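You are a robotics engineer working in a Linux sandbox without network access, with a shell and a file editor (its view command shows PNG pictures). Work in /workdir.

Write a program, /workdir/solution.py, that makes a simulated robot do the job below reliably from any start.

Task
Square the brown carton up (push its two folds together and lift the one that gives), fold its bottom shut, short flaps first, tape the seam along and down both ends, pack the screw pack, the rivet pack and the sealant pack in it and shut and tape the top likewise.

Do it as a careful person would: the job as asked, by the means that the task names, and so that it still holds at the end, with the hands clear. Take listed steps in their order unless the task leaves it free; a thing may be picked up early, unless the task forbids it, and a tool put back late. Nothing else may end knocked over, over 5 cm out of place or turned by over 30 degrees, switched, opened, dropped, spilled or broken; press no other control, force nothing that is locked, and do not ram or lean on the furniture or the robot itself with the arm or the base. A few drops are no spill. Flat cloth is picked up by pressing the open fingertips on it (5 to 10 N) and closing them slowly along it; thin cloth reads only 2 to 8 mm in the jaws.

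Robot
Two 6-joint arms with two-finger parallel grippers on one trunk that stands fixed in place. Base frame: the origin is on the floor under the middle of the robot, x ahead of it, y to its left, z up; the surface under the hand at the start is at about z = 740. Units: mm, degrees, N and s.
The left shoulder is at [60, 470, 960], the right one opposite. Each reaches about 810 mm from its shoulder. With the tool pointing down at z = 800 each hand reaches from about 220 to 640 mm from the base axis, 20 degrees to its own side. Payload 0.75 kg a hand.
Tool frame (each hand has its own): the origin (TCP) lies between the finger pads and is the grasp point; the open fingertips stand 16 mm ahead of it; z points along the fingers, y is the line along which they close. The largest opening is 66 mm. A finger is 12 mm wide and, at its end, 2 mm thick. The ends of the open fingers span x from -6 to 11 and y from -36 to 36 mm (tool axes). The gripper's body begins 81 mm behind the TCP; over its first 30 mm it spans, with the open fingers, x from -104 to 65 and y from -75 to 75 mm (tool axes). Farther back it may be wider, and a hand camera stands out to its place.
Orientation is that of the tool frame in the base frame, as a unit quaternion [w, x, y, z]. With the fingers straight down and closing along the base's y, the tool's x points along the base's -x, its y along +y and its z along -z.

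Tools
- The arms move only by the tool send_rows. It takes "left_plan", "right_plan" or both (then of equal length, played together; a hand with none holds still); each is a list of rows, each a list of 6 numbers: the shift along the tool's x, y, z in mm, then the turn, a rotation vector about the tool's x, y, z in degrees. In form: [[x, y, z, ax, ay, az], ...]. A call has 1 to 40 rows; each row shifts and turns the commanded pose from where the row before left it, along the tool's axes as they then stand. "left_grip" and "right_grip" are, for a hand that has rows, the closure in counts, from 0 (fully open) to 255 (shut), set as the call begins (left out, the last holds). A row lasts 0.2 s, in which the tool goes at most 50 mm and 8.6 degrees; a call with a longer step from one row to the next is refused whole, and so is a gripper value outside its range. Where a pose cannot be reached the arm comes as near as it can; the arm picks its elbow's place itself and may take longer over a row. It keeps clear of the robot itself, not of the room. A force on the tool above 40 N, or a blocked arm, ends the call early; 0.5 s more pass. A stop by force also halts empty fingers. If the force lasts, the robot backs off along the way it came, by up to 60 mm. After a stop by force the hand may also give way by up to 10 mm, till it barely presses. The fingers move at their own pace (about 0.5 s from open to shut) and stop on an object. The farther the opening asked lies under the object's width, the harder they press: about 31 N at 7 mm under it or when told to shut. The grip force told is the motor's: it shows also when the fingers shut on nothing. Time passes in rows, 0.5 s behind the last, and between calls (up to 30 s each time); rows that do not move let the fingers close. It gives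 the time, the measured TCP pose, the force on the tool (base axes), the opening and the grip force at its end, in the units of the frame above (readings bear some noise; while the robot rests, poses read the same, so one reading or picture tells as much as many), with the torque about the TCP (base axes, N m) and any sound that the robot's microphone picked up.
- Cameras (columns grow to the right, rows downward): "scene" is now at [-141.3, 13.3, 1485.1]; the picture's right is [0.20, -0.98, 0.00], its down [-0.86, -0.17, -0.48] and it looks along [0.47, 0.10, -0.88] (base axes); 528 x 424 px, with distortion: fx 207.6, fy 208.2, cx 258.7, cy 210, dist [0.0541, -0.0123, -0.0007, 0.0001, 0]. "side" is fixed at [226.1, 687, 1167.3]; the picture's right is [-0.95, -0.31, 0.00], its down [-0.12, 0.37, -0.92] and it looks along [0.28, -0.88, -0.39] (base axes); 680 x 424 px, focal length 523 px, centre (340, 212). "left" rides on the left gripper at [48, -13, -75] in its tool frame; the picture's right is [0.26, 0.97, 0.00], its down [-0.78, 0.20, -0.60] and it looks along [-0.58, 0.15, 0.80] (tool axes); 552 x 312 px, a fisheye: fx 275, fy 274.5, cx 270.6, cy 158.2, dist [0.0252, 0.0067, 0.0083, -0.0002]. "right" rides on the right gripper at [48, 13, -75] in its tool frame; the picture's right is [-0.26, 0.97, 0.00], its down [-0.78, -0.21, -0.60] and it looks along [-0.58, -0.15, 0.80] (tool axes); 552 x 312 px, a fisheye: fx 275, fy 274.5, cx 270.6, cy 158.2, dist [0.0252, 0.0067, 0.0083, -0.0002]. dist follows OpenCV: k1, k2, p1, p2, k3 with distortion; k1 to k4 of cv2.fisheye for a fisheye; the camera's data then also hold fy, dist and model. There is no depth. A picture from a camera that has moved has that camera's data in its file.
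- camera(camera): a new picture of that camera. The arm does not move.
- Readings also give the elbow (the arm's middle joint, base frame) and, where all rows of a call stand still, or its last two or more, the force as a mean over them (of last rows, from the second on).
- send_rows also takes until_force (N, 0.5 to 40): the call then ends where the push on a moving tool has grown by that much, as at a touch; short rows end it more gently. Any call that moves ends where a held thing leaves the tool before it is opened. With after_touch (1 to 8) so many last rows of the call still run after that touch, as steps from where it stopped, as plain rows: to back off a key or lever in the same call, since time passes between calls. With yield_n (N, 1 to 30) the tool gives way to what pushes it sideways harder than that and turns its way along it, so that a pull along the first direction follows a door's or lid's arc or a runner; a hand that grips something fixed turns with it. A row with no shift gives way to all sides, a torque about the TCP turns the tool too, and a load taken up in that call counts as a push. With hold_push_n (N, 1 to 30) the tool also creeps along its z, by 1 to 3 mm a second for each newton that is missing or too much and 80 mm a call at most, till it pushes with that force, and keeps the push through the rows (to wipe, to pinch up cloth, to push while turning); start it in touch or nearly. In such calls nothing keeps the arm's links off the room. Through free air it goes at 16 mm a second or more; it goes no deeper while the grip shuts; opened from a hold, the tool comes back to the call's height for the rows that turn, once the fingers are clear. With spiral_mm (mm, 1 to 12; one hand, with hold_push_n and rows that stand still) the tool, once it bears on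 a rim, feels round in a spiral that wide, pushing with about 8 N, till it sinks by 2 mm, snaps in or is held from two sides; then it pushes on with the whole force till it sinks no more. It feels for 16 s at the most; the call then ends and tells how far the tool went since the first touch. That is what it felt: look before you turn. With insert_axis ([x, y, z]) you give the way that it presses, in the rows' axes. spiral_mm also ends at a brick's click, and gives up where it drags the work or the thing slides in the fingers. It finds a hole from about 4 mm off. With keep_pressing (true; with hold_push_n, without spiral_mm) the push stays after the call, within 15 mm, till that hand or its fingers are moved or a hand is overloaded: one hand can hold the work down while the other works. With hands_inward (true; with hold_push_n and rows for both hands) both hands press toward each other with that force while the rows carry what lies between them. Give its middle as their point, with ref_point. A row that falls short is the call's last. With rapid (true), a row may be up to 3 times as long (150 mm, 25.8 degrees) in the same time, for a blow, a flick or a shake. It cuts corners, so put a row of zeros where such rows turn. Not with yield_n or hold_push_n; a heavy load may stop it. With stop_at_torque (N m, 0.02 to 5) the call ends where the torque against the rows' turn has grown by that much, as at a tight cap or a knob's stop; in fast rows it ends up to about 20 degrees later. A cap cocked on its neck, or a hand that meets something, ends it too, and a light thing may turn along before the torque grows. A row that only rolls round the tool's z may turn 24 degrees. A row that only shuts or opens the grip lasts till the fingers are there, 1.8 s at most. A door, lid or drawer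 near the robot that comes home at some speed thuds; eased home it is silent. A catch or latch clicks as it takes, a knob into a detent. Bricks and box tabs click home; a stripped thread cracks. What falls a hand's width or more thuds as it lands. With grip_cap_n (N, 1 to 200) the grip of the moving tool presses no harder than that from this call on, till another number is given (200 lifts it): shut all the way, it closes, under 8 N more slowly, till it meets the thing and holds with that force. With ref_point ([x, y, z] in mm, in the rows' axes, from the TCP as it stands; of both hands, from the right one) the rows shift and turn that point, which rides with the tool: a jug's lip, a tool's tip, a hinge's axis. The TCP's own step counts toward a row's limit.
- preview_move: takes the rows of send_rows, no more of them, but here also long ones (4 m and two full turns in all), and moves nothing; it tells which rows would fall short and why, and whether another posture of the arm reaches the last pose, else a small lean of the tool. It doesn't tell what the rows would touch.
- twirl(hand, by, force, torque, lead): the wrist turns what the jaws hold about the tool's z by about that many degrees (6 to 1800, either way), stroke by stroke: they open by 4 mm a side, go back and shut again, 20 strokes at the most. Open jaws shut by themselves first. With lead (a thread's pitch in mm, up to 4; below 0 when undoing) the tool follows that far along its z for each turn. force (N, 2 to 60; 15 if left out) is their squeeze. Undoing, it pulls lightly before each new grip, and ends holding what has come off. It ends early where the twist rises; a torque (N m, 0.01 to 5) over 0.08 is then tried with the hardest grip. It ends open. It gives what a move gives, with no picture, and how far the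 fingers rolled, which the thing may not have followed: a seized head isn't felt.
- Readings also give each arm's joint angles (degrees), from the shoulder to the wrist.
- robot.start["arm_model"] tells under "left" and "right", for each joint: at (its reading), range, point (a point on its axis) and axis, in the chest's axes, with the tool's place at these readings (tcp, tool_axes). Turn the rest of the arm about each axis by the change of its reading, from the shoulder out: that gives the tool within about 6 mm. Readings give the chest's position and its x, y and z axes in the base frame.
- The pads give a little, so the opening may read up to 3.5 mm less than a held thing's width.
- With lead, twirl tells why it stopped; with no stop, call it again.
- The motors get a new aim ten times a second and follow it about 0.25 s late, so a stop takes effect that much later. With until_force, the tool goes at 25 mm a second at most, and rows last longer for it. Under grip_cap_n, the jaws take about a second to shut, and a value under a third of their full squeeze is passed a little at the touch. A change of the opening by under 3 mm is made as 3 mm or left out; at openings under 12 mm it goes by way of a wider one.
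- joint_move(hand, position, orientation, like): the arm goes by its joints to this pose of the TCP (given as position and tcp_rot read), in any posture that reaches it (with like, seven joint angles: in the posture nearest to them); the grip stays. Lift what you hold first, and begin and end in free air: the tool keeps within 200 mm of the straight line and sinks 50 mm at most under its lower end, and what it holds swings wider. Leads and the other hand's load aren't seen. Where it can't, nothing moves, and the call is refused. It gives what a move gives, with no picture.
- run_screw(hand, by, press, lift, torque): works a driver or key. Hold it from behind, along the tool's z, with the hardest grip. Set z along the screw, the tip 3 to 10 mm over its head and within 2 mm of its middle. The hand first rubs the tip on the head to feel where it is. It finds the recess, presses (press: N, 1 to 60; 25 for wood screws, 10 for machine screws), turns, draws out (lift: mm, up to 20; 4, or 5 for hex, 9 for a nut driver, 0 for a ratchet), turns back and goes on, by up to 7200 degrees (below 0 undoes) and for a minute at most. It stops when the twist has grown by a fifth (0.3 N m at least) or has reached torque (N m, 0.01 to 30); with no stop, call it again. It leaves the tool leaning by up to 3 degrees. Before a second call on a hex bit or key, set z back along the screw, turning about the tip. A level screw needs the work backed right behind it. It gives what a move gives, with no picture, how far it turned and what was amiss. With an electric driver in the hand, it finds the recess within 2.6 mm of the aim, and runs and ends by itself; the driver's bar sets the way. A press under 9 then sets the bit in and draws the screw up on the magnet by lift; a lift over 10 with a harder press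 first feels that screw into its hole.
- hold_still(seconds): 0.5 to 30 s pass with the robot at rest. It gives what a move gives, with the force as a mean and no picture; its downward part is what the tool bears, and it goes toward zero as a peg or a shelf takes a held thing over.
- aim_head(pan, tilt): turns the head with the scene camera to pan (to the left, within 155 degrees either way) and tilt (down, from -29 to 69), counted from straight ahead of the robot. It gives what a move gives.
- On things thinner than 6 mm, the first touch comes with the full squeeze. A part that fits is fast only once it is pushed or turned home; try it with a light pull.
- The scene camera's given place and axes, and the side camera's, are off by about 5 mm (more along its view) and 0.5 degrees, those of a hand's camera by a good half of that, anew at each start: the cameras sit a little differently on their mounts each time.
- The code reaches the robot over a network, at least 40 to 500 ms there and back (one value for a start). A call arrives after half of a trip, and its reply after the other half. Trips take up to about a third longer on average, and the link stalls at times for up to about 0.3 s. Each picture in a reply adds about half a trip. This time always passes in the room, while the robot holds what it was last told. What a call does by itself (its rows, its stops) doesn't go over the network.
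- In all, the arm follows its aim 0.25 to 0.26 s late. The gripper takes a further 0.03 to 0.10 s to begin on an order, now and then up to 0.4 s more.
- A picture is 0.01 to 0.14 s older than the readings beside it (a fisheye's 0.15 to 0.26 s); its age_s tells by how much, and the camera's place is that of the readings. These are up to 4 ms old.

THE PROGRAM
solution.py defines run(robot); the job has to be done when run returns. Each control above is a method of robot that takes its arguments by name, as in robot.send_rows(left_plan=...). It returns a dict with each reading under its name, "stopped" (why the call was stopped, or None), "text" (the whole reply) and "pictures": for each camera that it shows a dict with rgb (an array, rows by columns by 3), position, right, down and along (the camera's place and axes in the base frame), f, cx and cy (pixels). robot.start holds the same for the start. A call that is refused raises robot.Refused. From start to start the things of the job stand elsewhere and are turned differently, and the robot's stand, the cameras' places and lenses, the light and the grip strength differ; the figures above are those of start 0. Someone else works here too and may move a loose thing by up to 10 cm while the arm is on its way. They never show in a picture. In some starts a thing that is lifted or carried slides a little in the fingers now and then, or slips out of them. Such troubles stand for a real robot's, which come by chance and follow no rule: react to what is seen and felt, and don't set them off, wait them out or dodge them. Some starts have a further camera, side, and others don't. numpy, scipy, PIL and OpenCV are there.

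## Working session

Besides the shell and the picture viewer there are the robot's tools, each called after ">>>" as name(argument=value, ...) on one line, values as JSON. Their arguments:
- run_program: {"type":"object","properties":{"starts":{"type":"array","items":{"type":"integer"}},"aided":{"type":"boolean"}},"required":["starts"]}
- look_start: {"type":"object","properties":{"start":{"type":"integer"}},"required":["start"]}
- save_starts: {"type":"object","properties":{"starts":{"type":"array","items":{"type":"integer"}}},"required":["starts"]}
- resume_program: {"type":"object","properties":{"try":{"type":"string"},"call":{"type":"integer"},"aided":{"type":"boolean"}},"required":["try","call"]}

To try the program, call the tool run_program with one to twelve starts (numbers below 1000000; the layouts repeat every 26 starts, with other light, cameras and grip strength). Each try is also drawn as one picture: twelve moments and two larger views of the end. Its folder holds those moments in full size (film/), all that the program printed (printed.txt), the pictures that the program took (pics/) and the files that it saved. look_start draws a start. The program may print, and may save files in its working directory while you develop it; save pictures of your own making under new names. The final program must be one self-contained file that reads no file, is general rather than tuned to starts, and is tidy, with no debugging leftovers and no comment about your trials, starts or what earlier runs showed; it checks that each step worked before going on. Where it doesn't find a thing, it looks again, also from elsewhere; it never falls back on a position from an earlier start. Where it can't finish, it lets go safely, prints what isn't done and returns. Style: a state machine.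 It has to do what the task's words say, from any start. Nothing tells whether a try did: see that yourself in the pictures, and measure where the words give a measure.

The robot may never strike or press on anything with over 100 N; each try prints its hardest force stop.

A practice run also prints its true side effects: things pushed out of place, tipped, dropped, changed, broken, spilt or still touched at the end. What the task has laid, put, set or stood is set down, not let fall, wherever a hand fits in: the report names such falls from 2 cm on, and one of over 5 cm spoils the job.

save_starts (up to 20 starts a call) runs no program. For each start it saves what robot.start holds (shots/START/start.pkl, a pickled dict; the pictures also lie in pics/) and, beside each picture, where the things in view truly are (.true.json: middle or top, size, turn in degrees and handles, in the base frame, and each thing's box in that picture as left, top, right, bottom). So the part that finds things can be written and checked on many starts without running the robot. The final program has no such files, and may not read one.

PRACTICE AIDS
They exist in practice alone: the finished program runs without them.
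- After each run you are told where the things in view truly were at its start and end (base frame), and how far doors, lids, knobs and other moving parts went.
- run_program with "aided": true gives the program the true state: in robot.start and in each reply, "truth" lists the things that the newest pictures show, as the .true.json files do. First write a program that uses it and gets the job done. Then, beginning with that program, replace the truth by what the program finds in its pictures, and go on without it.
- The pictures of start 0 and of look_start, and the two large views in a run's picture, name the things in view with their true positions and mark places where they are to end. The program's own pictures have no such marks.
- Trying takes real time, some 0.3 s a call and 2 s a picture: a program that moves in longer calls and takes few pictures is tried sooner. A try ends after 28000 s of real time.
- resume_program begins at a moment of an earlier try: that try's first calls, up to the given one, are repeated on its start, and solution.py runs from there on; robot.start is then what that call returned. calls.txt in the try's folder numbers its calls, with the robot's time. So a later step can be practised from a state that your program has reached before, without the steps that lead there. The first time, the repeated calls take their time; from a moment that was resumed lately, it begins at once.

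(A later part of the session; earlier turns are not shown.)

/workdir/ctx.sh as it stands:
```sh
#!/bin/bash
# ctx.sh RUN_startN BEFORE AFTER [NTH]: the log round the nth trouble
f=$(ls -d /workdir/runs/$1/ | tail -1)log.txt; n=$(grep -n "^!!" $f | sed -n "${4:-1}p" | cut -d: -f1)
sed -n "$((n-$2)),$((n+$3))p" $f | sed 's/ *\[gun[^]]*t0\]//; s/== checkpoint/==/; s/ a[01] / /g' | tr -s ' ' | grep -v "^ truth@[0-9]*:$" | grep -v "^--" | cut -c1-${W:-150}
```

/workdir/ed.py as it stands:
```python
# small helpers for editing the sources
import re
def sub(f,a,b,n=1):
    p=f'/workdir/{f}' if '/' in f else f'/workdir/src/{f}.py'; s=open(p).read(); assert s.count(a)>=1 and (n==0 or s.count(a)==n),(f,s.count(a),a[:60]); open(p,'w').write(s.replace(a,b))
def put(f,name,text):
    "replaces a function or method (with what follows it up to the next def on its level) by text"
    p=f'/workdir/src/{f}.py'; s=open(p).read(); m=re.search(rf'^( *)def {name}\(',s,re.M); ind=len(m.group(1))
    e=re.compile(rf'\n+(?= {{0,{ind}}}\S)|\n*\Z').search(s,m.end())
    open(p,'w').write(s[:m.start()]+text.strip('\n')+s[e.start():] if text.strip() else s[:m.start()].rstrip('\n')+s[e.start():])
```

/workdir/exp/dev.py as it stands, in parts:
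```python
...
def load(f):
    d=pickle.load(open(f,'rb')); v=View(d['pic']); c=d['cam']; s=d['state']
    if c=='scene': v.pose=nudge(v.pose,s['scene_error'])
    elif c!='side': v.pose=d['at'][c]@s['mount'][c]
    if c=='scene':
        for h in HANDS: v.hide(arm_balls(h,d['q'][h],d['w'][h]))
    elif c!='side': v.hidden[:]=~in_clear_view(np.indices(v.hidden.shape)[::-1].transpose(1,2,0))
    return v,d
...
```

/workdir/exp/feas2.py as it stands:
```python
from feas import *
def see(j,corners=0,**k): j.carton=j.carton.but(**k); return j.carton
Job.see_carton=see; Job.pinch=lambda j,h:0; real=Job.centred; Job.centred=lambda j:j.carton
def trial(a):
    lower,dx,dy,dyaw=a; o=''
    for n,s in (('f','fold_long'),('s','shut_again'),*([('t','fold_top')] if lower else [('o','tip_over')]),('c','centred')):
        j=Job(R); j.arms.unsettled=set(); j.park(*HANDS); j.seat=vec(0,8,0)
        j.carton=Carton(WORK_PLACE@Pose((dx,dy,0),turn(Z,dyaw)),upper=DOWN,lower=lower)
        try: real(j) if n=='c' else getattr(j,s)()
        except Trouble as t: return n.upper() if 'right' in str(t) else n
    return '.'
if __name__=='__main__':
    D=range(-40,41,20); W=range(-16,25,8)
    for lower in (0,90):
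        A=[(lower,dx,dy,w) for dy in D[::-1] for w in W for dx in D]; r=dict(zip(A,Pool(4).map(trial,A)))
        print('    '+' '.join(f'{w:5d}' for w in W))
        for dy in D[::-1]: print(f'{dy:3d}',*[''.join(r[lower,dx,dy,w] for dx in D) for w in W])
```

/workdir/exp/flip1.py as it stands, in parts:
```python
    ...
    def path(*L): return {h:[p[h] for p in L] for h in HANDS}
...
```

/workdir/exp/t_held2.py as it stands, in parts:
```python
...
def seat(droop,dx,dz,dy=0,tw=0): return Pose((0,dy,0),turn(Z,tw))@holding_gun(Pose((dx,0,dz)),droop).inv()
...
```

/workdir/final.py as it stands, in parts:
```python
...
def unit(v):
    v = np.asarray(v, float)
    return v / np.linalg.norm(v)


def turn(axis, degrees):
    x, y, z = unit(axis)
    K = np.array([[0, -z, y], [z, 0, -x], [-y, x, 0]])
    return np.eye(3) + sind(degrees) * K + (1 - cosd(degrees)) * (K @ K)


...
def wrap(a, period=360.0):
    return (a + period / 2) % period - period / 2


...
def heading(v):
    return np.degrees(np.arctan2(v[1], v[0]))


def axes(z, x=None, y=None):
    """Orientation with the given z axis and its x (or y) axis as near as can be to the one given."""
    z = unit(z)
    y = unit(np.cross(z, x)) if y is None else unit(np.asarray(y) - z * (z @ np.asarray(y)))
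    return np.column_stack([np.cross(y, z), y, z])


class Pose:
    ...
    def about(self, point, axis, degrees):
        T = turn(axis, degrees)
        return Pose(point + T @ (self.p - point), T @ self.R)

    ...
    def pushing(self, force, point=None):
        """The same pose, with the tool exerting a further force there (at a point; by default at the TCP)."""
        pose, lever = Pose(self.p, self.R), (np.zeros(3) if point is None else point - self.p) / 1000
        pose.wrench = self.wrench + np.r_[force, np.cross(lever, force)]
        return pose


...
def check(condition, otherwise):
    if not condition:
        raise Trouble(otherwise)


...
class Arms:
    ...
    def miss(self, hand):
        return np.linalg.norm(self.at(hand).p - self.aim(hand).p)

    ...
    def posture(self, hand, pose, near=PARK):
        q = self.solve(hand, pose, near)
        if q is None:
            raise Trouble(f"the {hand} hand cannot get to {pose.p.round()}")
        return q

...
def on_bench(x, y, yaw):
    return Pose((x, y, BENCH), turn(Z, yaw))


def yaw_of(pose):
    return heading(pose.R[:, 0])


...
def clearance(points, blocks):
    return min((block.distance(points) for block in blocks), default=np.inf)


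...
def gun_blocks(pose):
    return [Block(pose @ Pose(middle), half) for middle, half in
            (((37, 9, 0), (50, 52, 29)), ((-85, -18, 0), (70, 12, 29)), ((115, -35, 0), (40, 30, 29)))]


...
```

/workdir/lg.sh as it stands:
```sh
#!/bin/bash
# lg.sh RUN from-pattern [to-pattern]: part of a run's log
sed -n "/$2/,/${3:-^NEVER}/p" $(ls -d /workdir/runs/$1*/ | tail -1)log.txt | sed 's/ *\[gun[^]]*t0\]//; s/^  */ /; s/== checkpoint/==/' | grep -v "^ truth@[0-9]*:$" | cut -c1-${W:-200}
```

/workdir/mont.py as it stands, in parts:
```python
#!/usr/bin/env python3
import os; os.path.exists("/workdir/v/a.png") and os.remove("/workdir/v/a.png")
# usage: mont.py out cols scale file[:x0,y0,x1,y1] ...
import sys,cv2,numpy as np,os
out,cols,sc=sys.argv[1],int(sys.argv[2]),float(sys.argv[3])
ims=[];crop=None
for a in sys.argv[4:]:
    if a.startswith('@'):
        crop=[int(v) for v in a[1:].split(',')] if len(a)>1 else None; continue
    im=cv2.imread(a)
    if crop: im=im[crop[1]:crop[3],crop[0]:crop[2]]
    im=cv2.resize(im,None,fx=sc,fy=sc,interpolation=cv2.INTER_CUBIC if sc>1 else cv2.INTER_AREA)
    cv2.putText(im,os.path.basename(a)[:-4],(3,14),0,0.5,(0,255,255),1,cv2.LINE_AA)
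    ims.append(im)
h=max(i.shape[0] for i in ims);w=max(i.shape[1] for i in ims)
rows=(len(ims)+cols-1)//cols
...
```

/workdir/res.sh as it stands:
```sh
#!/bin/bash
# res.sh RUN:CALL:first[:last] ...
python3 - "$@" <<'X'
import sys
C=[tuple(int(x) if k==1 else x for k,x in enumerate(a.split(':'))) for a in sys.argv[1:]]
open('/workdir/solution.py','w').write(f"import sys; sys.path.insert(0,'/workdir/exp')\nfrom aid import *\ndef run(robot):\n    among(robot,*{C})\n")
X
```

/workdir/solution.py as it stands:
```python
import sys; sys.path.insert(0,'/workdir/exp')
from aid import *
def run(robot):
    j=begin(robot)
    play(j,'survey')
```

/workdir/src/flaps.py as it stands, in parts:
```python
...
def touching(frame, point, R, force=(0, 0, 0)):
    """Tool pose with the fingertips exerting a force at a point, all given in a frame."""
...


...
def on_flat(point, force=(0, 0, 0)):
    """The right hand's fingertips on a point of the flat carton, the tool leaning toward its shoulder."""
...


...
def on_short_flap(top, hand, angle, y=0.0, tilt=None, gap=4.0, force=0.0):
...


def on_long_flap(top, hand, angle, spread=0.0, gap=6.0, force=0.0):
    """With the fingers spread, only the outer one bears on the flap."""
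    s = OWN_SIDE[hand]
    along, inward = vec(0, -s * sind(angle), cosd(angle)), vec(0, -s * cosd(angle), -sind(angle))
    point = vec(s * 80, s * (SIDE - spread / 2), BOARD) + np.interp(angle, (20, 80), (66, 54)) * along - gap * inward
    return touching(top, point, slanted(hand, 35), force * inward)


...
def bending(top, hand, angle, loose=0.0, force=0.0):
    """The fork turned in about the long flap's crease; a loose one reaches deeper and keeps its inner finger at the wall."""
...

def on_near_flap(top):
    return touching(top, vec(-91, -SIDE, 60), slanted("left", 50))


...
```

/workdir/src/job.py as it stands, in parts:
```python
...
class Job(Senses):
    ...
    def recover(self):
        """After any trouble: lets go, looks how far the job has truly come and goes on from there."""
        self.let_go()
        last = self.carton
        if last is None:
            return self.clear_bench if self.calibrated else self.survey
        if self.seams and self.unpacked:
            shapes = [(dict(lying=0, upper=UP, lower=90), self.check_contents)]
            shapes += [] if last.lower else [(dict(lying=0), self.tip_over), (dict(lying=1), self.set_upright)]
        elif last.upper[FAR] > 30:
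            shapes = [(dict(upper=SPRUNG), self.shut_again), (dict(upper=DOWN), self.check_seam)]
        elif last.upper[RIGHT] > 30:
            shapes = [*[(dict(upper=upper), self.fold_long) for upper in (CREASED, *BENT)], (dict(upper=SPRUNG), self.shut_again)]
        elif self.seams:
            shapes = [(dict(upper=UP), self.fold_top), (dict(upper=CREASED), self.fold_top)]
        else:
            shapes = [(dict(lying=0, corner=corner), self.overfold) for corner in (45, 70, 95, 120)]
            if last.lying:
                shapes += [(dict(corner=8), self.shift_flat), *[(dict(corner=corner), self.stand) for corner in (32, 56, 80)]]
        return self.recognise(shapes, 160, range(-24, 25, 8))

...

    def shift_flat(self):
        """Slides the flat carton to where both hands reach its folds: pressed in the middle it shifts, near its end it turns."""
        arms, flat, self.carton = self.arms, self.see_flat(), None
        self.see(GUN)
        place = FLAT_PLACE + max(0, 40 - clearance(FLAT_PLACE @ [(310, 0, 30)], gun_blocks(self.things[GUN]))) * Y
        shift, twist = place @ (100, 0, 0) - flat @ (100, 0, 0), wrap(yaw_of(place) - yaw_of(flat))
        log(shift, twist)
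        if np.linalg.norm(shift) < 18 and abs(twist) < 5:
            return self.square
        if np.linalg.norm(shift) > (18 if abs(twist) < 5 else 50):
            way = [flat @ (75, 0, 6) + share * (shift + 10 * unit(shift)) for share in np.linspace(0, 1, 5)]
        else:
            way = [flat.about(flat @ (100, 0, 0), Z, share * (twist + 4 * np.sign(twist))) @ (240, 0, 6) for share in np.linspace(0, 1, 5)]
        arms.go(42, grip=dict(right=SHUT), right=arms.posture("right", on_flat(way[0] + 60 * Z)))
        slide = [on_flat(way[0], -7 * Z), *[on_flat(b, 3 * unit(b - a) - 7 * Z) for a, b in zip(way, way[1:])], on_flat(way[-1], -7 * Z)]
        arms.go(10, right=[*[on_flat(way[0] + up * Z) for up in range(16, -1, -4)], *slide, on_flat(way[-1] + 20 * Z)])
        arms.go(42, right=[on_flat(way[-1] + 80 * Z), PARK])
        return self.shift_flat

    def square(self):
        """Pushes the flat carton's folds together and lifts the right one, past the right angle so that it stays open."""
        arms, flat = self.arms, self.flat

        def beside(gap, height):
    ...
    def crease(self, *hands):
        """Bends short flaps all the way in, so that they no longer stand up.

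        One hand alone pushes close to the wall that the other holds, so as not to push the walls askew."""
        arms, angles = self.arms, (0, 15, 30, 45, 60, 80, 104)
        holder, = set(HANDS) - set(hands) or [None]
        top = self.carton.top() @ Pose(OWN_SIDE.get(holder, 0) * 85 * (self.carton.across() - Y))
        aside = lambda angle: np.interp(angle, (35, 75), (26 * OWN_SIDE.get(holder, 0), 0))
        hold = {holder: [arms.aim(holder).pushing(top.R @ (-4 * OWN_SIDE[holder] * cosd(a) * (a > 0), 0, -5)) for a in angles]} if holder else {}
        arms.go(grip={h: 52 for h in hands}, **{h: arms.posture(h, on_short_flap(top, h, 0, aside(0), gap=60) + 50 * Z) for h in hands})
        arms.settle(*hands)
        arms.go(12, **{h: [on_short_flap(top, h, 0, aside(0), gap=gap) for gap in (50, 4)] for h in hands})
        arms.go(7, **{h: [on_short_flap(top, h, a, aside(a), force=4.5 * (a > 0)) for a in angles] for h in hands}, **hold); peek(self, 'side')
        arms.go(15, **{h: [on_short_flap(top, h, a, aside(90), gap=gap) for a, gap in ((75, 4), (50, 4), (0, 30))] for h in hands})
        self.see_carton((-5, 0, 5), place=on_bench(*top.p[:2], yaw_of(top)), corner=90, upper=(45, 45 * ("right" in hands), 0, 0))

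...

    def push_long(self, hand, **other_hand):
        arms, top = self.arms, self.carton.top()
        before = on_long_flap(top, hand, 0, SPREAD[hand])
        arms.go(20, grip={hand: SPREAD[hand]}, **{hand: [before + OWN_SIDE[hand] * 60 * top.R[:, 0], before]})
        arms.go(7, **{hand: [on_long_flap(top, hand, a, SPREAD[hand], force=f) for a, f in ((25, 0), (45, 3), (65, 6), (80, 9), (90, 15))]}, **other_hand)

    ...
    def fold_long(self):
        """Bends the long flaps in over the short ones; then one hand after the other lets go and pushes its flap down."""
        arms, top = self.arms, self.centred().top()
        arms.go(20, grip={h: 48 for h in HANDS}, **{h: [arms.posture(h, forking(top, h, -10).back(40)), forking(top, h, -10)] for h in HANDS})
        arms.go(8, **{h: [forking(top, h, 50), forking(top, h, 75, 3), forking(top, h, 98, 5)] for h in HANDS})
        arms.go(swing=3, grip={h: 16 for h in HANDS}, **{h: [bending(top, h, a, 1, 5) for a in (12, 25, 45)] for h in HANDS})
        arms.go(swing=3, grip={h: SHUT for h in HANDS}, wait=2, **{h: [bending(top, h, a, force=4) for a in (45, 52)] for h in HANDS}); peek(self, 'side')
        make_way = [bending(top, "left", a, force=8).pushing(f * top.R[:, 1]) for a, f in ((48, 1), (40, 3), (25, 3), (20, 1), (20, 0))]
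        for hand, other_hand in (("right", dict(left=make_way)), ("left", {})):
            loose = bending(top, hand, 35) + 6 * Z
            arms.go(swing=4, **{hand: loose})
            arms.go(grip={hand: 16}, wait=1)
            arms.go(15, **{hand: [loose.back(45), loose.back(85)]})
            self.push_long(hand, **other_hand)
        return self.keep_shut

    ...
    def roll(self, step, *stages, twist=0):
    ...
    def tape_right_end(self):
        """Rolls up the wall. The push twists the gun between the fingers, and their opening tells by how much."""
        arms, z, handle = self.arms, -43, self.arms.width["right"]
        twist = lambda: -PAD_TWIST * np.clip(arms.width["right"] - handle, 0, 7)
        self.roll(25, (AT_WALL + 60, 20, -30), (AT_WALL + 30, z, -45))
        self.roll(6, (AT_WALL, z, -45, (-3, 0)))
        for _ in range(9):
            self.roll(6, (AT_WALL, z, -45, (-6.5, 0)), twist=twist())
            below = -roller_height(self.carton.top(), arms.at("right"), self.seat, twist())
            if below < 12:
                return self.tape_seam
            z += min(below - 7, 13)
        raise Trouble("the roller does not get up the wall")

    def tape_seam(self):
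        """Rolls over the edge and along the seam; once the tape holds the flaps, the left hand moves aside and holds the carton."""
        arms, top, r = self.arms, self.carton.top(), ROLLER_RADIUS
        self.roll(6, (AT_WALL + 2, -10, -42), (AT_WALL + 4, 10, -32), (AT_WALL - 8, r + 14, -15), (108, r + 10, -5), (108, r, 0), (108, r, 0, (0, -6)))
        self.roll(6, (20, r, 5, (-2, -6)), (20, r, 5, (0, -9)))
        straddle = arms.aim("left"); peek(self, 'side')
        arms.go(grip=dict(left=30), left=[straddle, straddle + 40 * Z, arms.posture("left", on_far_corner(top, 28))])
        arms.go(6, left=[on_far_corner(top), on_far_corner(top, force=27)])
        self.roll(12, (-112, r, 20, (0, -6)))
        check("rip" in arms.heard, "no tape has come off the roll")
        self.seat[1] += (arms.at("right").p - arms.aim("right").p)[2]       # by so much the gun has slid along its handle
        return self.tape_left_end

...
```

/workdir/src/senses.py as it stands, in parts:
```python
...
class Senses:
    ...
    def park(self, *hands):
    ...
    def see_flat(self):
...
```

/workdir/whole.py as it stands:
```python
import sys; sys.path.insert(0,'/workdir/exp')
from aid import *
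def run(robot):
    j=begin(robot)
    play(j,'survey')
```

View /workdir/v/a.png

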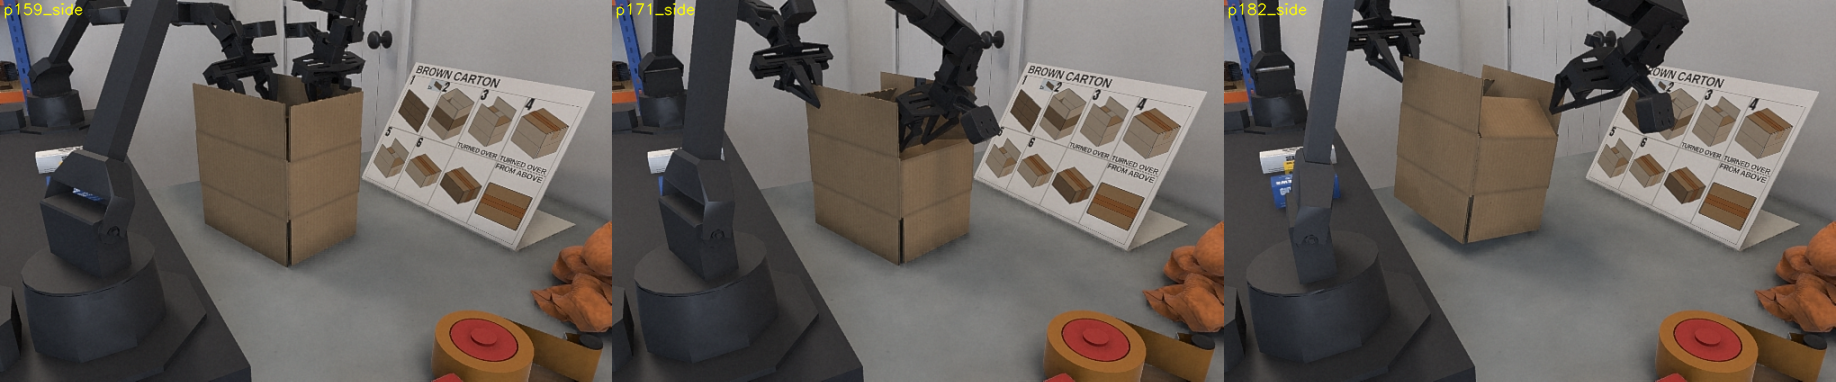

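```bash
cd /workdir && grep -A1 "def on_near_flap" src_bak12/flaps.py; echo 27; ./ctx.sh 096_start27 26 16 | cut -c1-150; for s in 48 223 30 34 37 27; do echo $s $(grep "tape \[" runs/096_start$s/log.txt | sed 's/tape//' | tr -s ' ' | tr '\n' ';'); done
```

```text
def on_near_flap(top):
    return touching(top, vec(-93, -SIDE, 63), slanted("left", 50))
27
#415 t847 R[394 -532 776] e[-1 -1 -1] F[0 0 4] w22 g33
#416 t850 R[395 -531 990] e[0 0 -6] F[0 0 -6] w22 g33
== 417 after fetch_gun
 seat [ 0.2 2.1 1.9 0.9 -0.7] 0.97555465
 true droop -1
#420 t859 R[557 -513 971] e[-1 1 -4] F[-10 0 -6] w22 g33
#421 t864 R[548 -511 919] e[-2 2 -8] F[5 0 -6] w22 g33
#422 t866 R[549 -511 1068] e[0 2 -9] F[1 0 -8] w22 g32
 seat [-1.3 2.1 0.5 0.2 0.4] 0.92636514
 true droop -1
== 425 after seat_gun
#426 t873 R[494 -494 941] e[8 -28 31] a7 F[-1 -7 21] w22 g33 heard: rip
#427 t874 R[491 -485 944] e[13 -48 34] a10 F[7 -19 21] w22 g33
#428 t875 R[491 -483 944] e[12 -46 35] a10 F[9 -22 21] w23 g33
#429 t876 R[489 -480 947] e[11 -43 30] a9 F[8 -20 9] w23 g33
== 430 after tape_right_end
#432 t887 R[441 -293 1040] e[3 -1 -4] F[0 -3 -3] w22 g33
#433 t892 R[418 -207 1033] e[7 -15 -13] a4 F[-1 -9 -2] w27 g33
 truth@434: Kbf=90 Ktf=90 [carton 486 -128 792 y-76 t90] fbf=90 ftf=90 lbf=90 ltf=90 lw=88 [gun 429 -286 913 y-89 t85] rtf=90 rw=88
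#435 t895 L[444 -31 896] e[2 4 9] F[-7 7 3] w30
#436 t898 L[442 -30 859] e[-1 4 -1] F[-2 1 25] w29
#437 t902 R[375 -30 1034] e[13 -13 -9] a3 F[1 -11 -1] w28 g33 heard: snap
 379, in tape_seam 18, in check
!! dev.Trouble: no tape has come off the roll
 truth@439: Kbf=90 Ktf=26 [carton 502 -95 792 y-95 t90] fbf=90 ftf=90 lbf=90 ltf=90 lw=88 [gun 391 -157 956 y-88 t85] rtf=90 rw=88
== 440 after tape_seam
#441 t905 L[443 -30 860] e[1 5 0] F[3 -2 0] w30 R[375 -28 1035] e[13 -12 -8] a3 F[0 -9 -3] w28 g33
#442 t908 R[363 -14 1213] e[0 3 -11] F[1 0 -7] w22 g33
#443 t913 L[468 41 1063] e[1 4 -4] F[1 0 -4] w29
#444 t918 L[370 473 1177] e[-4 3 2] F[4 0 4] w29
#445 t919 L[369 473 1176] e[-5 3 1] F[-4 0 -5] w29
#446 t920 L[370 471 1177] e[-4 1 2] F[4 1 4] w29
#447 t927 R[549 -514 1127] e[0 -1 -10] a2 F[6 0 -4] w22 g33
 seat [-22.6 22.9 -17.6 -0.6 5.4] 0.67004776
 true droop -2
#450 t932 R[535 -528 1030] e[0 0 0] F[1 0 0] w0 stopped in row 15 (right hand): the held thing left the tool
 59, in recover 52, in let_go 403, in return_gun 175, in go
!! dev.Trouble: an arm was stopped on its way
 truth@452: [carton 501 -87 792 y-100 t90] [gun 610 -642 790 y56 t19] rtf=89 rw=88
48 [163 153 100 98] [109 107 98 96] [221 221 222]; [164 165 100 98] [109 107 98 96] [224 229 226]; [164 156 100 99] [108 106 98 95] [221 227 226]; [164 170 96 97] [100 98 92 92] [210 212 196];
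223 [180 187 186 168] [108 107 104 101] [230 232 232]; [134 125 110 89] [115 116 118 125] [279 277 279]; [168 172 182 166] [102 99 99 100] [196 201 204]; [149 145 137 118] [113 114 113 115] [280 276 274];
30 [175 185 183 169] [106 105 102 100] [212 211 216]; [133 129 116 89] [122 122 123 125] [313 308 306]; [181 190 197 185] [107 107 105 104] [236 239 240]; [143 144 146 140] [111 111 110 110] [293 296 296];
34 [171 177 179 171] [108 107 104 102] [219 224 228]; [136 130 112 88] [120 120 123 130] [273 270 270]; [166 171 173 164] [102 99 98 99] [203 202 205]; [151 146 140 120] [113 112 112 115] [274 273 271];
37 [186 193 194 178] [108 108 107 108] [224 227 227]; [131 127 118 95] [120 121 121 126] [345 345 342]; [173 170 171 164] [105 98 95 97] [191 190 198]; [147 143 137 123] [114 115 114 115] [312 308 309];
27 [181 188 187 172] [109 107 103 101] [221 222 224]; [128 122 104 78] [118 119 120 126] [279 276 271]; [126 67 107 105] [20 15 240 299] [101 101 101];
```

```bash
cd /workdir && ls runs/096_start48/ | grep "left.png" | tail -4 | tr '\n' ' '; ls runs/096_start27/ | grep -E "p4[0-3].*png" | tr '\n' ' '; grep -A4 "^-- keep_shut" runs/096_start27/log.txt | tail -3 | cut -c1-150; L=($(ls runs/096_start48/p*left.png | tail -4)); ./mont.py v/a.png 3 0.9 ${L[0]} ${L[3]} runs/096_start27/p434_s*.png runs/096_start27/p419_r*.png runs/096_start27/p424_r*.png runs/096_start27/p449_r*.png
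```

```text
p259_left.png p331_left.png p403_left.png p600_left.png p401_scene.png p403_scene.png p409_right.png p412_right.png p419_right.png p424_right.png p434_side.png p438_scene.png p439_side.png    truth@484: Kbf=90 Ktf=90 [carton 529 -118 792 y-76 t90] ftf=90 ltf=90 lw=88 rtf=90 rw=88
      carton [450 -142] y-75 c90 moved [1 -1 0] fit 0.9 err [2 7 1 -2]
      tips [-83 6 9] [79 31 6]
(764, 1836, 3)
```

View /workdir/v/a.png

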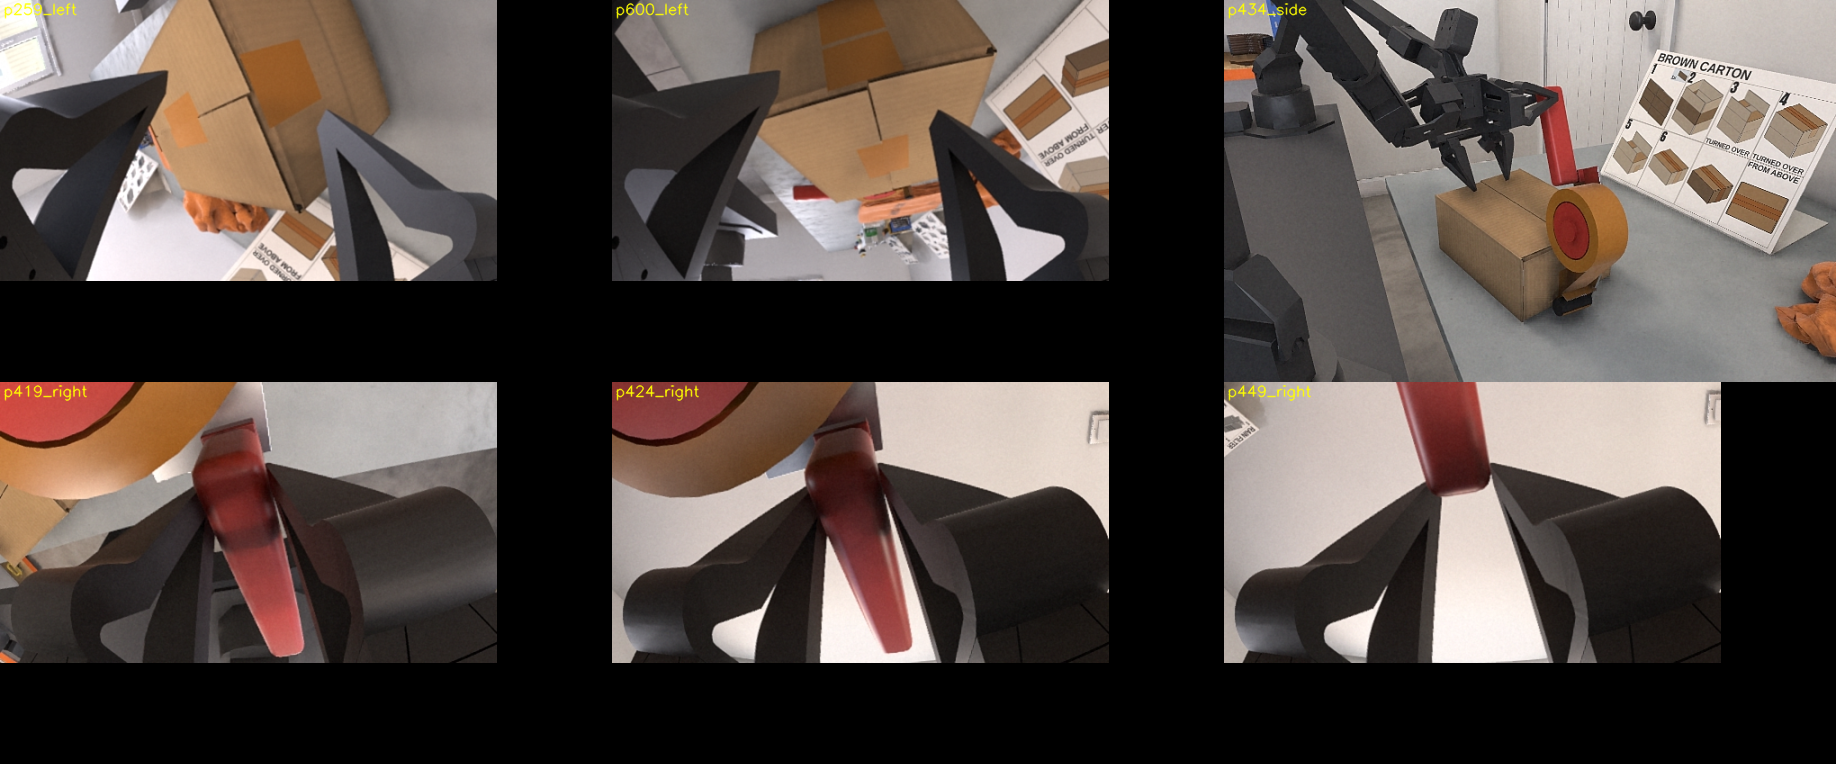

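```bash
cd /workdir && for s in 48 30; do echo $s; grep -m2 "seat \[" runs/096_start$s/log.txt | tail -1; W=135 ./lg.sh 096_start$s "after tape_right_end" "after tape_left_end" | head -17 | grep -v "^--\|^==\| L\[" | sed 's/ a[01] / /g' | tr -s ' '; done; grep -m1 "{'left'" runs/096_start48/log.txt | cut -c1-260; for s in 48 223 30 34 37; do grep -B1 "after tape_seam" runs/096_start$s/log.txt | grep -o "R\[.*w.." | tr '\n' ';'; echo; done
```

```text
48
      seat [ 1.1  1.6 -0.7  3.7 -0.1] 0.91566104
#229 t443 R[436 -316 1125] e[1 2 -2] F[1 -1 -2] w22 g33
#230 t448 R[406 -215 1123] e[0 2 -7] F[-2 -4 -1] w22 g32 heard: snap, rip
 truth@231: Kbf=90 [carton 321 -203 876 y-74 t90] fbf=90 lbf=90 lw=88 [gun 419 -238 1086 y-74 t90] rbf=90
#234 t458 R[359 -42 1121] e[1 0 -6] F[-1 -6 -4] w22 g33 heard: rip
#236 t467 R[314 105 1003] e[-4 4 -4] F[1 13 -7] w22 g32 heard: snap
#237 t468 R[314 103 1008] e[-4 3 1] F[-1 12 -6] w22 g33 heard: rip
 truth@238: Kbf=90 [carton 320 -203 876 y-74 t90] fbf=90 lbf=90 lw=88 [gun 336 56 1012 y-74 t91] rbf=90
#239 t469 R[314 101 1004] e[-5 2 5] F[0 10 -4] w22 g34
#240 t470 R[317 100 996] e[-2 1 6] F[-3 5 -1] w23 g33
#241 t470 R[317 101 980] e[-2 1 0] F[-3 4 -1] w24 g33 heard: rip
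#242 t471 R[317 100 972] e[-2 1 0] F[-2 6 -2] w24 g33
30
      seat [-1.6  0.9  1.1 -1.2  0.5] 0.93675673
#248 t493 R[444 -303 1129] e[1 0 3] F[1 -1 1] w22 g33
#249 t498 R[413 -203 1131] e[0 1 2] F[0 -1 5] w22 g33 heard: rip, rip, rip
 truth@250: Kbf=90 [carton 325 -192 876 y-73 t90] fbf=90 lbf=90 lw=88 [gun 427 -222 1086 y-67 t91] rbf=90
#253 t508 R[361 -31 1130] e[1 -1 3] F[0 -4 3] w22 g33 heard: rip, rip, rip
#255 t517 R[309 122 1003] e[-5 2 -7] F[1 10 -7] w22 g33
#256 t518 R[314 118 1010] e[0 -1 0] F[-2 12 -7] w22 g33
#257 t519 R[316 118 1013] e[1 0 3] F[-1 1 -6] w22 g33 heard: rip
 truth@258: Kbf=90 [carton 326 -192 876 y-73 t90] fbf=90 lbf=90 lw=88 [gun 335 72 1010 y-74 t90] rbf=90
#259 t520 R[315 118 1014] e[0 0 13] a2 F[0 5 -2] w22 g33
#260 t521 R[307 123 989] e[-7 4 -3] F[-1 7 -2] w22 g33 heard: rip
#261 t522 R[308 122 982] e[-7 3 -1] F[-3 7 -1] w22 g33
[0.5 0.4 1.  0.5 0.4 0.6 0.6 1.  0.7 0.5 0.4 0.7] {'left': array([-0.9, -0.9,  0.6,  2.2,  2. ,  0.1]), 'right': array([-0.7,  0.3,  0.3,  3.2, -0.9,  4. ])} [ 333.2 -124.7  740. ]
R[359 -42 1121] e[1 0 -6] a1 F[-1 -6 -4] w22;R[359 -44 1120] e[-1 0 -7] a1 F[0 -6 -4] w22;R[360 -46 1119] e[1 -1 -7] a1 F[-1 -6 -4] w22;R[355 -22 1036] e[-1 -1 -7] a1 F[-1 -7 -3] w22;
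R[360 -36 1127] e[0 2 1] a0 F[0 -5 1] w22;R[359 -19 1044] e[2 -1 1] a1 F[-1 -5 3] w22;
R[361 -31 1130] e[1 -1 3] a1 F[0 -4 3] w22;R[370 -21 1044] e[0 -2 2] a1 F[1 -4 4] w22;
R[355 -40 1130] e[0 -2 4] a1 F[-1 -6 3] w22;R[361 -31 1043] e[5 -4 2] a1 F[-1 -6 2] w22;
R[354 -37 1125] e[-1 0 -1] a1 F[-1 -7 2] w22;R[354 -23 1040] e[-3 -2 -1] a1 F[-1 -6 3] w22;
```

```bash
cd /workdir && cat > heard.py <<'E'
#!/usr/bin/env python3
import sys,glob,re
for f in sorted(glob.glob(f'runs/{sys.argv[1]}*/log.txt')):
    o='';on=False
    for l in open(f):
        if l.startswith('--'):
            on='tape_' in l
            if on: o+={'r':'  [','s':'|','l':'|'}[l[8]]
        elif on and l.startswith('#') and ' R[' in l:
            h=re.findall('rip|snap',l.split('heard')[-1]) if 'heard' in l else []
            o+='.' if not h else 'r' if 'snap' not in h else 'S' if 'rip' not in h else '('+''.join(x[0] for x in h)+')'
    if o: print(f.split('/')[1][4:],o)
E
chmod +x heard.py; ./heard.py 096; ./heard.py 095;./heard.py 090
```

```text
start220   [.r..rr|rr
start223   [..r.rr|rrr|..r.r.r..S  [..rr.r|rrr|..r.r.r..S
start27   [..rr.r|.rr|.r.r...S.  [r...|..S
start30   [..rr.r|.rr|..r.r.r..S  [..rr.r|rrr|..r.r.r..S
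start34   [..r.rr.|.rr|..r..rr.S.  [..rrr.|.rr|...rr.rr..S
start37   [..r.rr|rrr|..r.rr...S  [..r(srsr)rr|rrr|..r.r.r..S
start48   [..r.r.|.(sr)r|Sr..r...S  [...rr.|.(rsr)r|Srr.r...S  [..r.r.|.S(rs)|.r.r....S  [..r.r.|.(sr)r|(sr)...........r.S
start27   [......|.............
start49   [..rr.r|rrr|r.r.r...S.
start51   [.r..rr|rrr|..r.rr...S  [......|...
start26   [..r.rr|rrr|..r.rr...S  [..rr.r|rrr|.r...r.S.
start27   [..rr.r|.rr|..r.r...S.
start28   [..r.rr|rrr|...r.r...S.  [..(rsr).(sr).r|rrr|...(sr).S.  [.r(sr)(sr)r.r|(sr)rr|...(sr).S.  [.r(sr)(sr)r.r|(sr)rr|...r.(rsr).S.
start32   [..r.rr|rrr|.....r.r...S.  [..rr.r|rrr|..r.r.r.S.
start36   [..rr..|.rr|.r.r....S  [..r(srsr)rr|rrr|.r.r..(sr).S
start37   [..r.rr|rrr|.r.rr...S  [..r.rr|rrr|.r.rr...S  [..r.r.r|rrr|.r..r...S
```

```bash
cd /workdir && rm -rf src_bak13 && cp -r src src_bak13 && cat > /tmp/e.py <<'E'
import sys; sys.path.insert(0,'/workdir')
from ed import *
put('flaps','on_flat','''def on_flat(point, yaw, force=(0, 0, 0)):
    """The right hand's fingertips on a point of the flat carton, the tool leaning toward its shoulder."""
    out = (point - SHOULDER["right"]) * (1, 1, 0)
    tilt = np.interp(np.linalg.norm(out), (480, 720), (5, 45))
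    return touching(Pose(), point, turn(np.cross(out, Z), tilt) @ turn(Z, yaw) @ axes(-Z, x=-X), force)
''')
put('job','shift_flat','''    def shift_flat(self):
        """Slides the flat carton to where both hands reach its folds: pressed in the middle it shifts, near its end it turns."""
        arms, flat, self.carton = self.arms, self.see_flat(), None
        self.see(GUN)
        place = FLAT_PLACE + max(0, 40 - clearance(FLAT_PLACE @ [(310, 0, 30)], gun_blocks(self.things[GUN]))) * Y
        shift, twist = place @ (100, 0, 0) - flat @ (100, 0, 0), wrap(yaw_of(place) - yaw_of(flat))
        log(shift, twist)
        if np.linalg.norm(shift) < 18 and abs(twist) < 5:
            return self.square
        shares, twist = np.linspace(0, 1, 5), np.clip(twist + np.clip(twist, -4, 4), -40, 40)
        if np.linalg.norm(shift) > (18 if abs(twist) < 9 else 50):
            way = [flat @ (75, 0, 14) + share * (shift + 8 * unit(shift)) for share in shares]
        else:
            way = [flat.about(flat @ (100, 0, 0), Z, share * twist) @ (240, 0, 14) for share in shares]
        yaws = heading(way[2] - SHOULDER["right"]) + (shares - 0.5) * twist
        arms.go(42, grip=dict(right=SHUT), right=arms.posture("right", on_flat(way[0] + 55 * Z, yaws[0])))
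        arms.go(8, right=[on_flat(way[0], yaws[0], -force * Z) for force in (0, 4, 8)])
        way += np.clip(arms.at("right") @ FINGERTIP - way[0], -8, 8) * Z
        slide = [on_flat(b, yaw, 3 * unit(b - a) - 7 * Z) for a, b, yaw in zip(way, way[1:], yaws[1:])]
        arms.go(10, right=[on_flat(way[0], yaws[0], -5 * Z), *slide, on_flat(way[-1], yaws[-1], -5 * Z), on_flat(way[-1] + 20 * Z, yaws[-1])])
        arms.go(42, right=[on_flat(way[-1] + 75 * Z, yaws[-1]), PARK])
        return self.shift_flat
''')
sub('flaps','def on_long_flap(top, hand, angle, spread=0.0, gap=6.0, force=0.0):','def on_long_flap(top, hand, angle, spread=0.0, force=0.0, out=80.0):')
sub('flaps','vec(s * 80, s * (SIDE - spread / 2), BOARD) + np.interp(angle, (20, 80), (66, 54)) * along - gap * inward','vec(s * out, s * (SIDE - spread / 2), BOARD) + np.interp(angle, (20, 80), (66, 54)) * along - 6 * inward')
put('job','push_long','''    def push_long(self, hand, **holder):
        """A stiff flap is first pushed close to the hand that holds the carton, so as not to turn it."""
        arms, top = self.arms, self.carton.top()
        arc = (0, 0), (25, 0), (45, 3), (65, 6), (80, 9), (90, 15)
        stages = [*[(*stage, 15) for stage in arc], (68, 0, 15), (68, 0), *arc[-2:]] if holder else arc
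        before, *way = [on_long_flap(top, hand, angle, SPREAD[hand], *more) for angle, *more in stages]
        arms.go(20, grip={hand: SPREAD[hand]}, **{hand: [on_long_flap(top, hand, 0, SPREAD[hand], out=140), before]})
        arms.go(7, **{hand: way}, **holder)
''')
sub('job','bending(top, "left", a, force=8)','bending(top, "left", a, force=11)')
sub('flaps','vec(-91, -SIDE, 60)','vec(-93, -SIDE, 42)')
sub('job','''        arms.go(7, **{h: [on_short_flap(top, h, a, aside(a), force=4.5 * (a > 0)) for a in angles] for h in hands}, **hold)''',
'''        arms.go(7, **{h: [on_short_flap(top, h, a, aside(a), force=4.5 * (a > 0)).pushing(drag * (40 < a < 90)) for a in angles] for h in hands}, **hold)''')
sub('job','''        aside = lambda angle: np.interp(angle, (35, 75), (26 * OWN_SIDE.get(holder, 0), 0))
''','''        aside = lambda angle: np.interp(angle, (30, 65), (24 * OWN_SIDE.get(holder, 0), 0))
        drag = -2.5 * OWN_SIDE.get(holder, 0) * top.R[:, 1]
''')
sub('job','''        self.roll(6, (AT_WALL + 2, -10, -42), (AT_WALL + 4, 10, -32), (AT_WALL - 8, r + 14, -15), (108, r + 10, -5), (108, r, 0), (108, r, 0, (0, -6)))
        self.roll(6, (20, r, 5, (-2, -6)), (20, r, 5, (0, -9)))
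''','''
        def roll_on(*way):
            """Where the roller bears on the flaps, the hand's height tells how far the gun has slid along its handle."""
            self.roll(*way)
            self.seat[1] += (arms.at("right").p - arms.aim("right").p)[2]

        roll_on(6, (AT_WALL + 2, -10, -42), (AT_WALL + 4, 10, -32), (AT_WALL - 8, r + 14, -15), (108, r + 10, -5), (108, r, 0), (108, r, 0, (0, -11)))
        roll_on(6, (108, r, 0, (0, -8)), (20, r, 5, (-2, -8)), (20, r, 5, (0, -10)))
''')
sub('job','''        self.roll(12, (-112, r, 20, (0, -6)))
        check("rip" in arms.heard, "no tape has come off the roll")
        self.seat[1] += (arms.at("right").p - arms.aim("right").p)[2]       # by so much the gun has slid along its handle
''','''        roll_on(12, (20, r, 5, (0, -8)), (-112, r, 20, (0, -8)))
        check("rip" in arms.heard, "no tape has come off the roll")
''')
sub('job','''        self.roll(6, (AT_WALL, z, -45, (-3, 0)))
''','''        check(arms.miss("right") < 22, "the tape gun has met something on its way")
        z -= (arms.at("right").p - arms.aim("right").p)[2]
        self.roll(6, (AT_WALL + 20, z, -45), (AT_WALL, z, -45, (-3, 0)))
''')
E
python3 /tmp/e.py; for f in runs/096*/log.txt runs/090*/log.txt; do grep -A2 "^-- tape_right_end" $f | grep -o "e\[[-0-9 ]*\]" | awk '{printf "%s", $3}' | tr ']' ' '; echo -n '| '; done; echo; for f in runs/096*/log.txt runs/090*/log.txt; do grep -A2 "^-- tape_seam" $f | grep -o "e\[[-0-9 ]*\]" | awk '{printf "%s", $3}' | tr ']' ' '; echo -n '| '; done; echo; cat src/fit.py
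```

```text
2 -5 | | 0 -2 0 -2 | | -2 -2 31 34 | | 1 -2 -2 -7 | 5 -2 3 -2 | | 1 -4 -3 -5 | | 1 -2 3 0 3 2 -1 -5 | 0 -3 2 -1 | -1 -3 | -2 -3 1 -4 0 -3 -1 -6 | | -3 -5 0 -4 | | -3 1 2 -2 | 0 -3 -1 -4 -2 -6 | 
2 2 | | 0 0 0 0 | | 0 -1 -4 -13 | | 3 2 2 2 | 2 2 0 0 | | 2 1 2 0 | | -2 -7 0 -5 3 -6 -4 -6 | 3 1 1 0 | -1 -2 | 4 3 10 10 10 9 8 8 | | 0 1 -1 -1 | | 2 0 6 5 | 3 2 3 2 4 3 | 
# ---------------------------------------------------------------- fitting solid things to pictures

def silhouette(view, solids):
    """How many of some convex solids, each given by its corners, cover each pixel; two at the most."""
    blank = np.zeros(view.light.shape, np.uint8)
    hulls = [cv2.convexHull((16 * view.project(corners)).astype(np.int32)) for corners in solids]
    return np.minimum(sum(cv2.fillConvexPoly(blank.copy(), hull, 1, shift=4) for hull in hulls), 2)


class Fit:
    """Fits a thing to the pixels of its colour. `solids` gives its convex parts for the numbers x, y, yaw and maybe more."""

    def __init__(self, view, colour, solids):
        self.view, self.colour, self.solids = view, colour.astype(np.float32), solids

    def slide(self, numbers, reach):
        """The best place within some millimetres for the silhouette as it is, and its score."""
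        view, solids = self.view, self.solids(*numbers)
        cover, middle = silhouette(view, solids), np.concatenate(solids).mean(0)
        around = cv2.distanceTransform((cover == 0).astype(np.uint8), cv2.DIST_L2, 3) < 20 * view.scale(middle)
        (u, v, w, h), r = cv2.boundingRect(around.astype(np.uint8)), int(reach * view.scale(middle))
        if not w:
            return 0.0, numbers
        evidence = np.pad((self.colour - 0.4) * (1 - view.hidden), r)[v:v + h + 2 * r, u:u + w + 2 * r]
        pattern = np.where(cover > 0, cover, -1.5 * around)[v:v + h, u:u + w].astype(np.float32)
        _, score, _, corner = cv2.minMaxLoc(cv2.matchTemplate(evidence, pattern, cv2.TM_CCORR))
        shift = view.at_height(view.project(middle) + corner - r, middle[2]) - middle
        return score, np.r_[numbers[:2] + shift[:2], numbers[2:]]

    def search(self, guesses, reach):
        rough = sorted((self.slide(vec(*guess), reach) for guess in guesses), key=lambda found: -found[0])
        return max((self.slide(numbers, 15) for _, numbers in rough[:20]), key=lambda found: found[0])[1]

    def rim(self, numbers):
        """Unhidden points of the silhouette's rim, as weights of the solids' corners, with their pixels and outward normals."""
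        view, solids = self.view, self.solids(*numbers)
        corners, first, weights, normals = np.concatenate(solids), 0, [], []
        pixels, one = view.project(corners), np.eye(len(corners))
        for solid in solids:
            hull = first + cv2.convexHull(pixels[first:first + len(solid)].astype(np.float32), returnPoints=False).ravel()
            for a, b in zip(hull, np.roll(hull, -1)):
                du, dv = pixels[b] - pixels[a]
                count = int(np.hypot(du, dv) / 2.5)
                weights += [one[a] + (k + 0.5) / count * (one[b] - one[a]) for k in range(count)]
                normals += [unit((dv, -du)) for _ in range(count)]
            first += len(solid)
        weights, normals = np.array(weights), np.array(normals)
        pixels = view.project(weights @ corners)
        covered = sample(silhouette(view, solids), pixels + (1.5 + 3 * view.scale(corners[0])) * normals) > 0
        free = ~covered & (sample(view.hidden, pixels + 2 * normals, 1) + sample(view.hidden, pixels - 2 * normals, 1) < 0.5)
        return weights[free], pixels[free], normals[free]

    def refine(self, numbers, spread):
        """The numbers with which the rim lies on the colour's border, and the share of the rim that then does."""
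        view, start, share = self.view, numbers, 0.0
        near = 1 + view.scale(self.solids(*numbers)[0][0])
        for reach in near * vec(5, 3, 2, 2):
            weights, pixels, normals = self.rim(numbers)
            if len(pixels) < 10:
                return numbers, 0.0
            scan = Scan(pixels, normals, reach)
            at_border = ramp(np.maximum(scan(self.colour, -2), scan(self.colour, -3.5)) - scan(self.colour, 2.5), 0.1, 0.5)
            step = np.linalg.norm(scan(view.hues, 0.75) - scan(view.hues, -0.75), axis=2)
            i, found, normals = scan.best(np.sqrt(step) * at_border * (scan(view.hidden, 2) < 0.5), 0.25)
            errors = lambda n: ((view.project(weights[i] @ np.concatenate(self.solids(*n))) - found) * normals).sum(1)
            numbers = least_squares(lambda n: np.r_[errors(n) * 3 / reach, (n - start) / spread], numbers, loss="cauchy", x_scale=spread, max_nfev=8).x
            share = (np.abs(errors(numbers)) < near).sum() / len(pixels)
        return numbers, share


def colour_of(name, view, place):
    """How much each pixel has the colour of a pack or of the gun's red parts, judged against what lies around a place."""
    def around(image, percent):
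        return np.percentile(np.r_[0, (values := view.ground_map(image * (1 - view.hidden), place, (160, 160), 5))[values != 0]], percent)

    if name == GUN:
        return ramp(view.red - view.yellow, 0.3, 0.6)
    if name == "rivet pack":
        return ramp(view.yellow - 1.5 * view.red, 0.15, 0.5) * ramp(view.red, -0.05, 0.05)
    if name == "screw pack":
        return ramp(around(view.brown, 50) - view.brown, 0.12, 0.35) * ramp(view.light, 0.15, 0.3)
    white = view.light * (np.abs(view.brown) < 0.22)
    dim, bright = around(white, (50, 98))
    return ramp(white, 0.8 * dim + 0.2 * bright, 0.45 * dim + 0.55 * bright + 1e-3)


def coloured_parts(name, pose):
    if name == GUN:
        handle = np.concatenate([CORNERS * half for half in ((64, 11.5, 11.4), (64, 7.5, 15.4))]) + (-86.7, -18, 0)
        return [pose @ handle, pose @ [(36.5 + 37 * cosd(a), 9.7 + 37 * sind(a), 24.5) for a in range(0, 360, 15)]]
    corners = pack_block(name, pose).corners()
    return [corners, corners[1::2]]


def find_thing(view, name, guess, reach, yaws):
    """Pose of a pack or the gun near a guess, on the same level, and how well it fits."""
    level = lambda x, y, yaw: Pose((x, y, guess.p[2]), turn(Z, yaw))
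    fit = Fit(view, colour_of(name, view, guess), lambda *numbers: coloured_parts(name, level(*numbers)))
    numbers = vec(*guess.p[:2], yaw_of(guess))
    for far in (reach, 20) if reach else ():
        numbers = fit.search([(*numbers[:2], yaw_of(guess) + yaw) for yaw in yaws], far)
    numbers, share = fit.refine(numbers, vec(20, 20, 10))
    return level(*numbers), share


def find_carton(view, guess, reach, yaws=(0,), corners=(0,)):
    """The carton near a guess, with its flaps as in that, and how well it fits."""
    shape = lambda x, y, yaw, corner=guess.corner: guess.but(place=on_bench(x, y, yaw), corner=corner)
    fit = Fit(view, view.card_in_glare, lambda *numbers: [panel.corners() for panel in shape(*numbers).panels()])
    count = 3 + (len(corners) > 1)
    numbers = fit.search([(*guess.place.p[:2], yaw_of(guess.place) + yaw, guess.corner + corner)[:count] for yaw in yaws for corner in corners], reach)
    numbers, share = fit.refine(numbers, vec(20, 20, 8, 10)[:count])
    return shape(*numbers), share


def support(view, carton):
    """By how many pixels of a carton's silhouette those that look like cardboard outnumber the others."""
    covered = silhouette(view, [panel.corners() for panel in carton.panels()]) > 0
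    return ((2 * view.card_in_glare - 1) * (1 - view.hidden))[covered].sum()
```

```bash
cd /workdir && cat > /tmp/e.py <<'E'
import sys; sys.path.insert(0,'/workdir')
from ed import *
sub('job','''        z -= (arms.at("right").p - arms.aim("right").p)[2]
        self.roll(6, (AT_WALL + 20, z, -45), (AT_WALL, z, -45, (-3, 0)))
''','''        self.roll(6, (AT_WALL, z, -45, (-3, 0)))
''')
sub('job','self.arms, -43,','self.arms, -41,')
sub('job','way += np.clip(arms.at("right") @ FINGERTIP - way[0], -8, 8) * Z','way = np.array(way) + np.clip(arms.at("right") @ FINGERTIP - way[0], -8, 8) * Z')
E
python3 /tmp/e.py; grep -n "^from\|^import" ed.py | head -2; cat > /tmp/t.py <<'E'
import sys; sys.path.insert(0,'/workdir/exp')
from feas2 import *
print([trial((l,dx,dy,w)) for l in(0,90) for dx,dy,w in((0,0,0),(20,15,4),(-20,15,4),(20,-15,-5),(-20,-15,-5),(-15,20,5))])
import json
for s in range(26):
    T={t['name']:t for f in glob.glob(f'/workdir/shots/{s}/pics/*.true.json') for t in (lambda d:d if isinstance(d,list) else d['things'])(json.load(open(f)))}
    if 'brown carton' not in T: print(s,'?',end='; '); continue
    j=Job(R); j.arms.unsettled=set(); j.park(*HANDS); t=T['brown carton']; j.flat=on_bench(*t['centre'][:2],t['yaw']); j.see_flat=lambda:j.flat; j.see=lambda n:0; j.things[GUN]=on_bench(430,-600,0)+29*Z
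    try: j.shift_flat()
    except Trouble as e: print(s,e,end='; ')
E
python3 /tmp/t.py; ./res.sh 096_start30:$(grep -m1 "after overfold" runs/096_start30/log.txt | awk '{print $3}'):fold_left:check_seam; timeout 500 ./dry.py | tail -12; cp whole.py solution.py
```

```text
2:import re
['.', 'O', '.', '.', '.', 'S', '.', '.', '.', '.', '.', '.']
4 ?; 10 ?; 13 ?; 16 ?; 20 ?; 21 ?; dry ok, time 211
```

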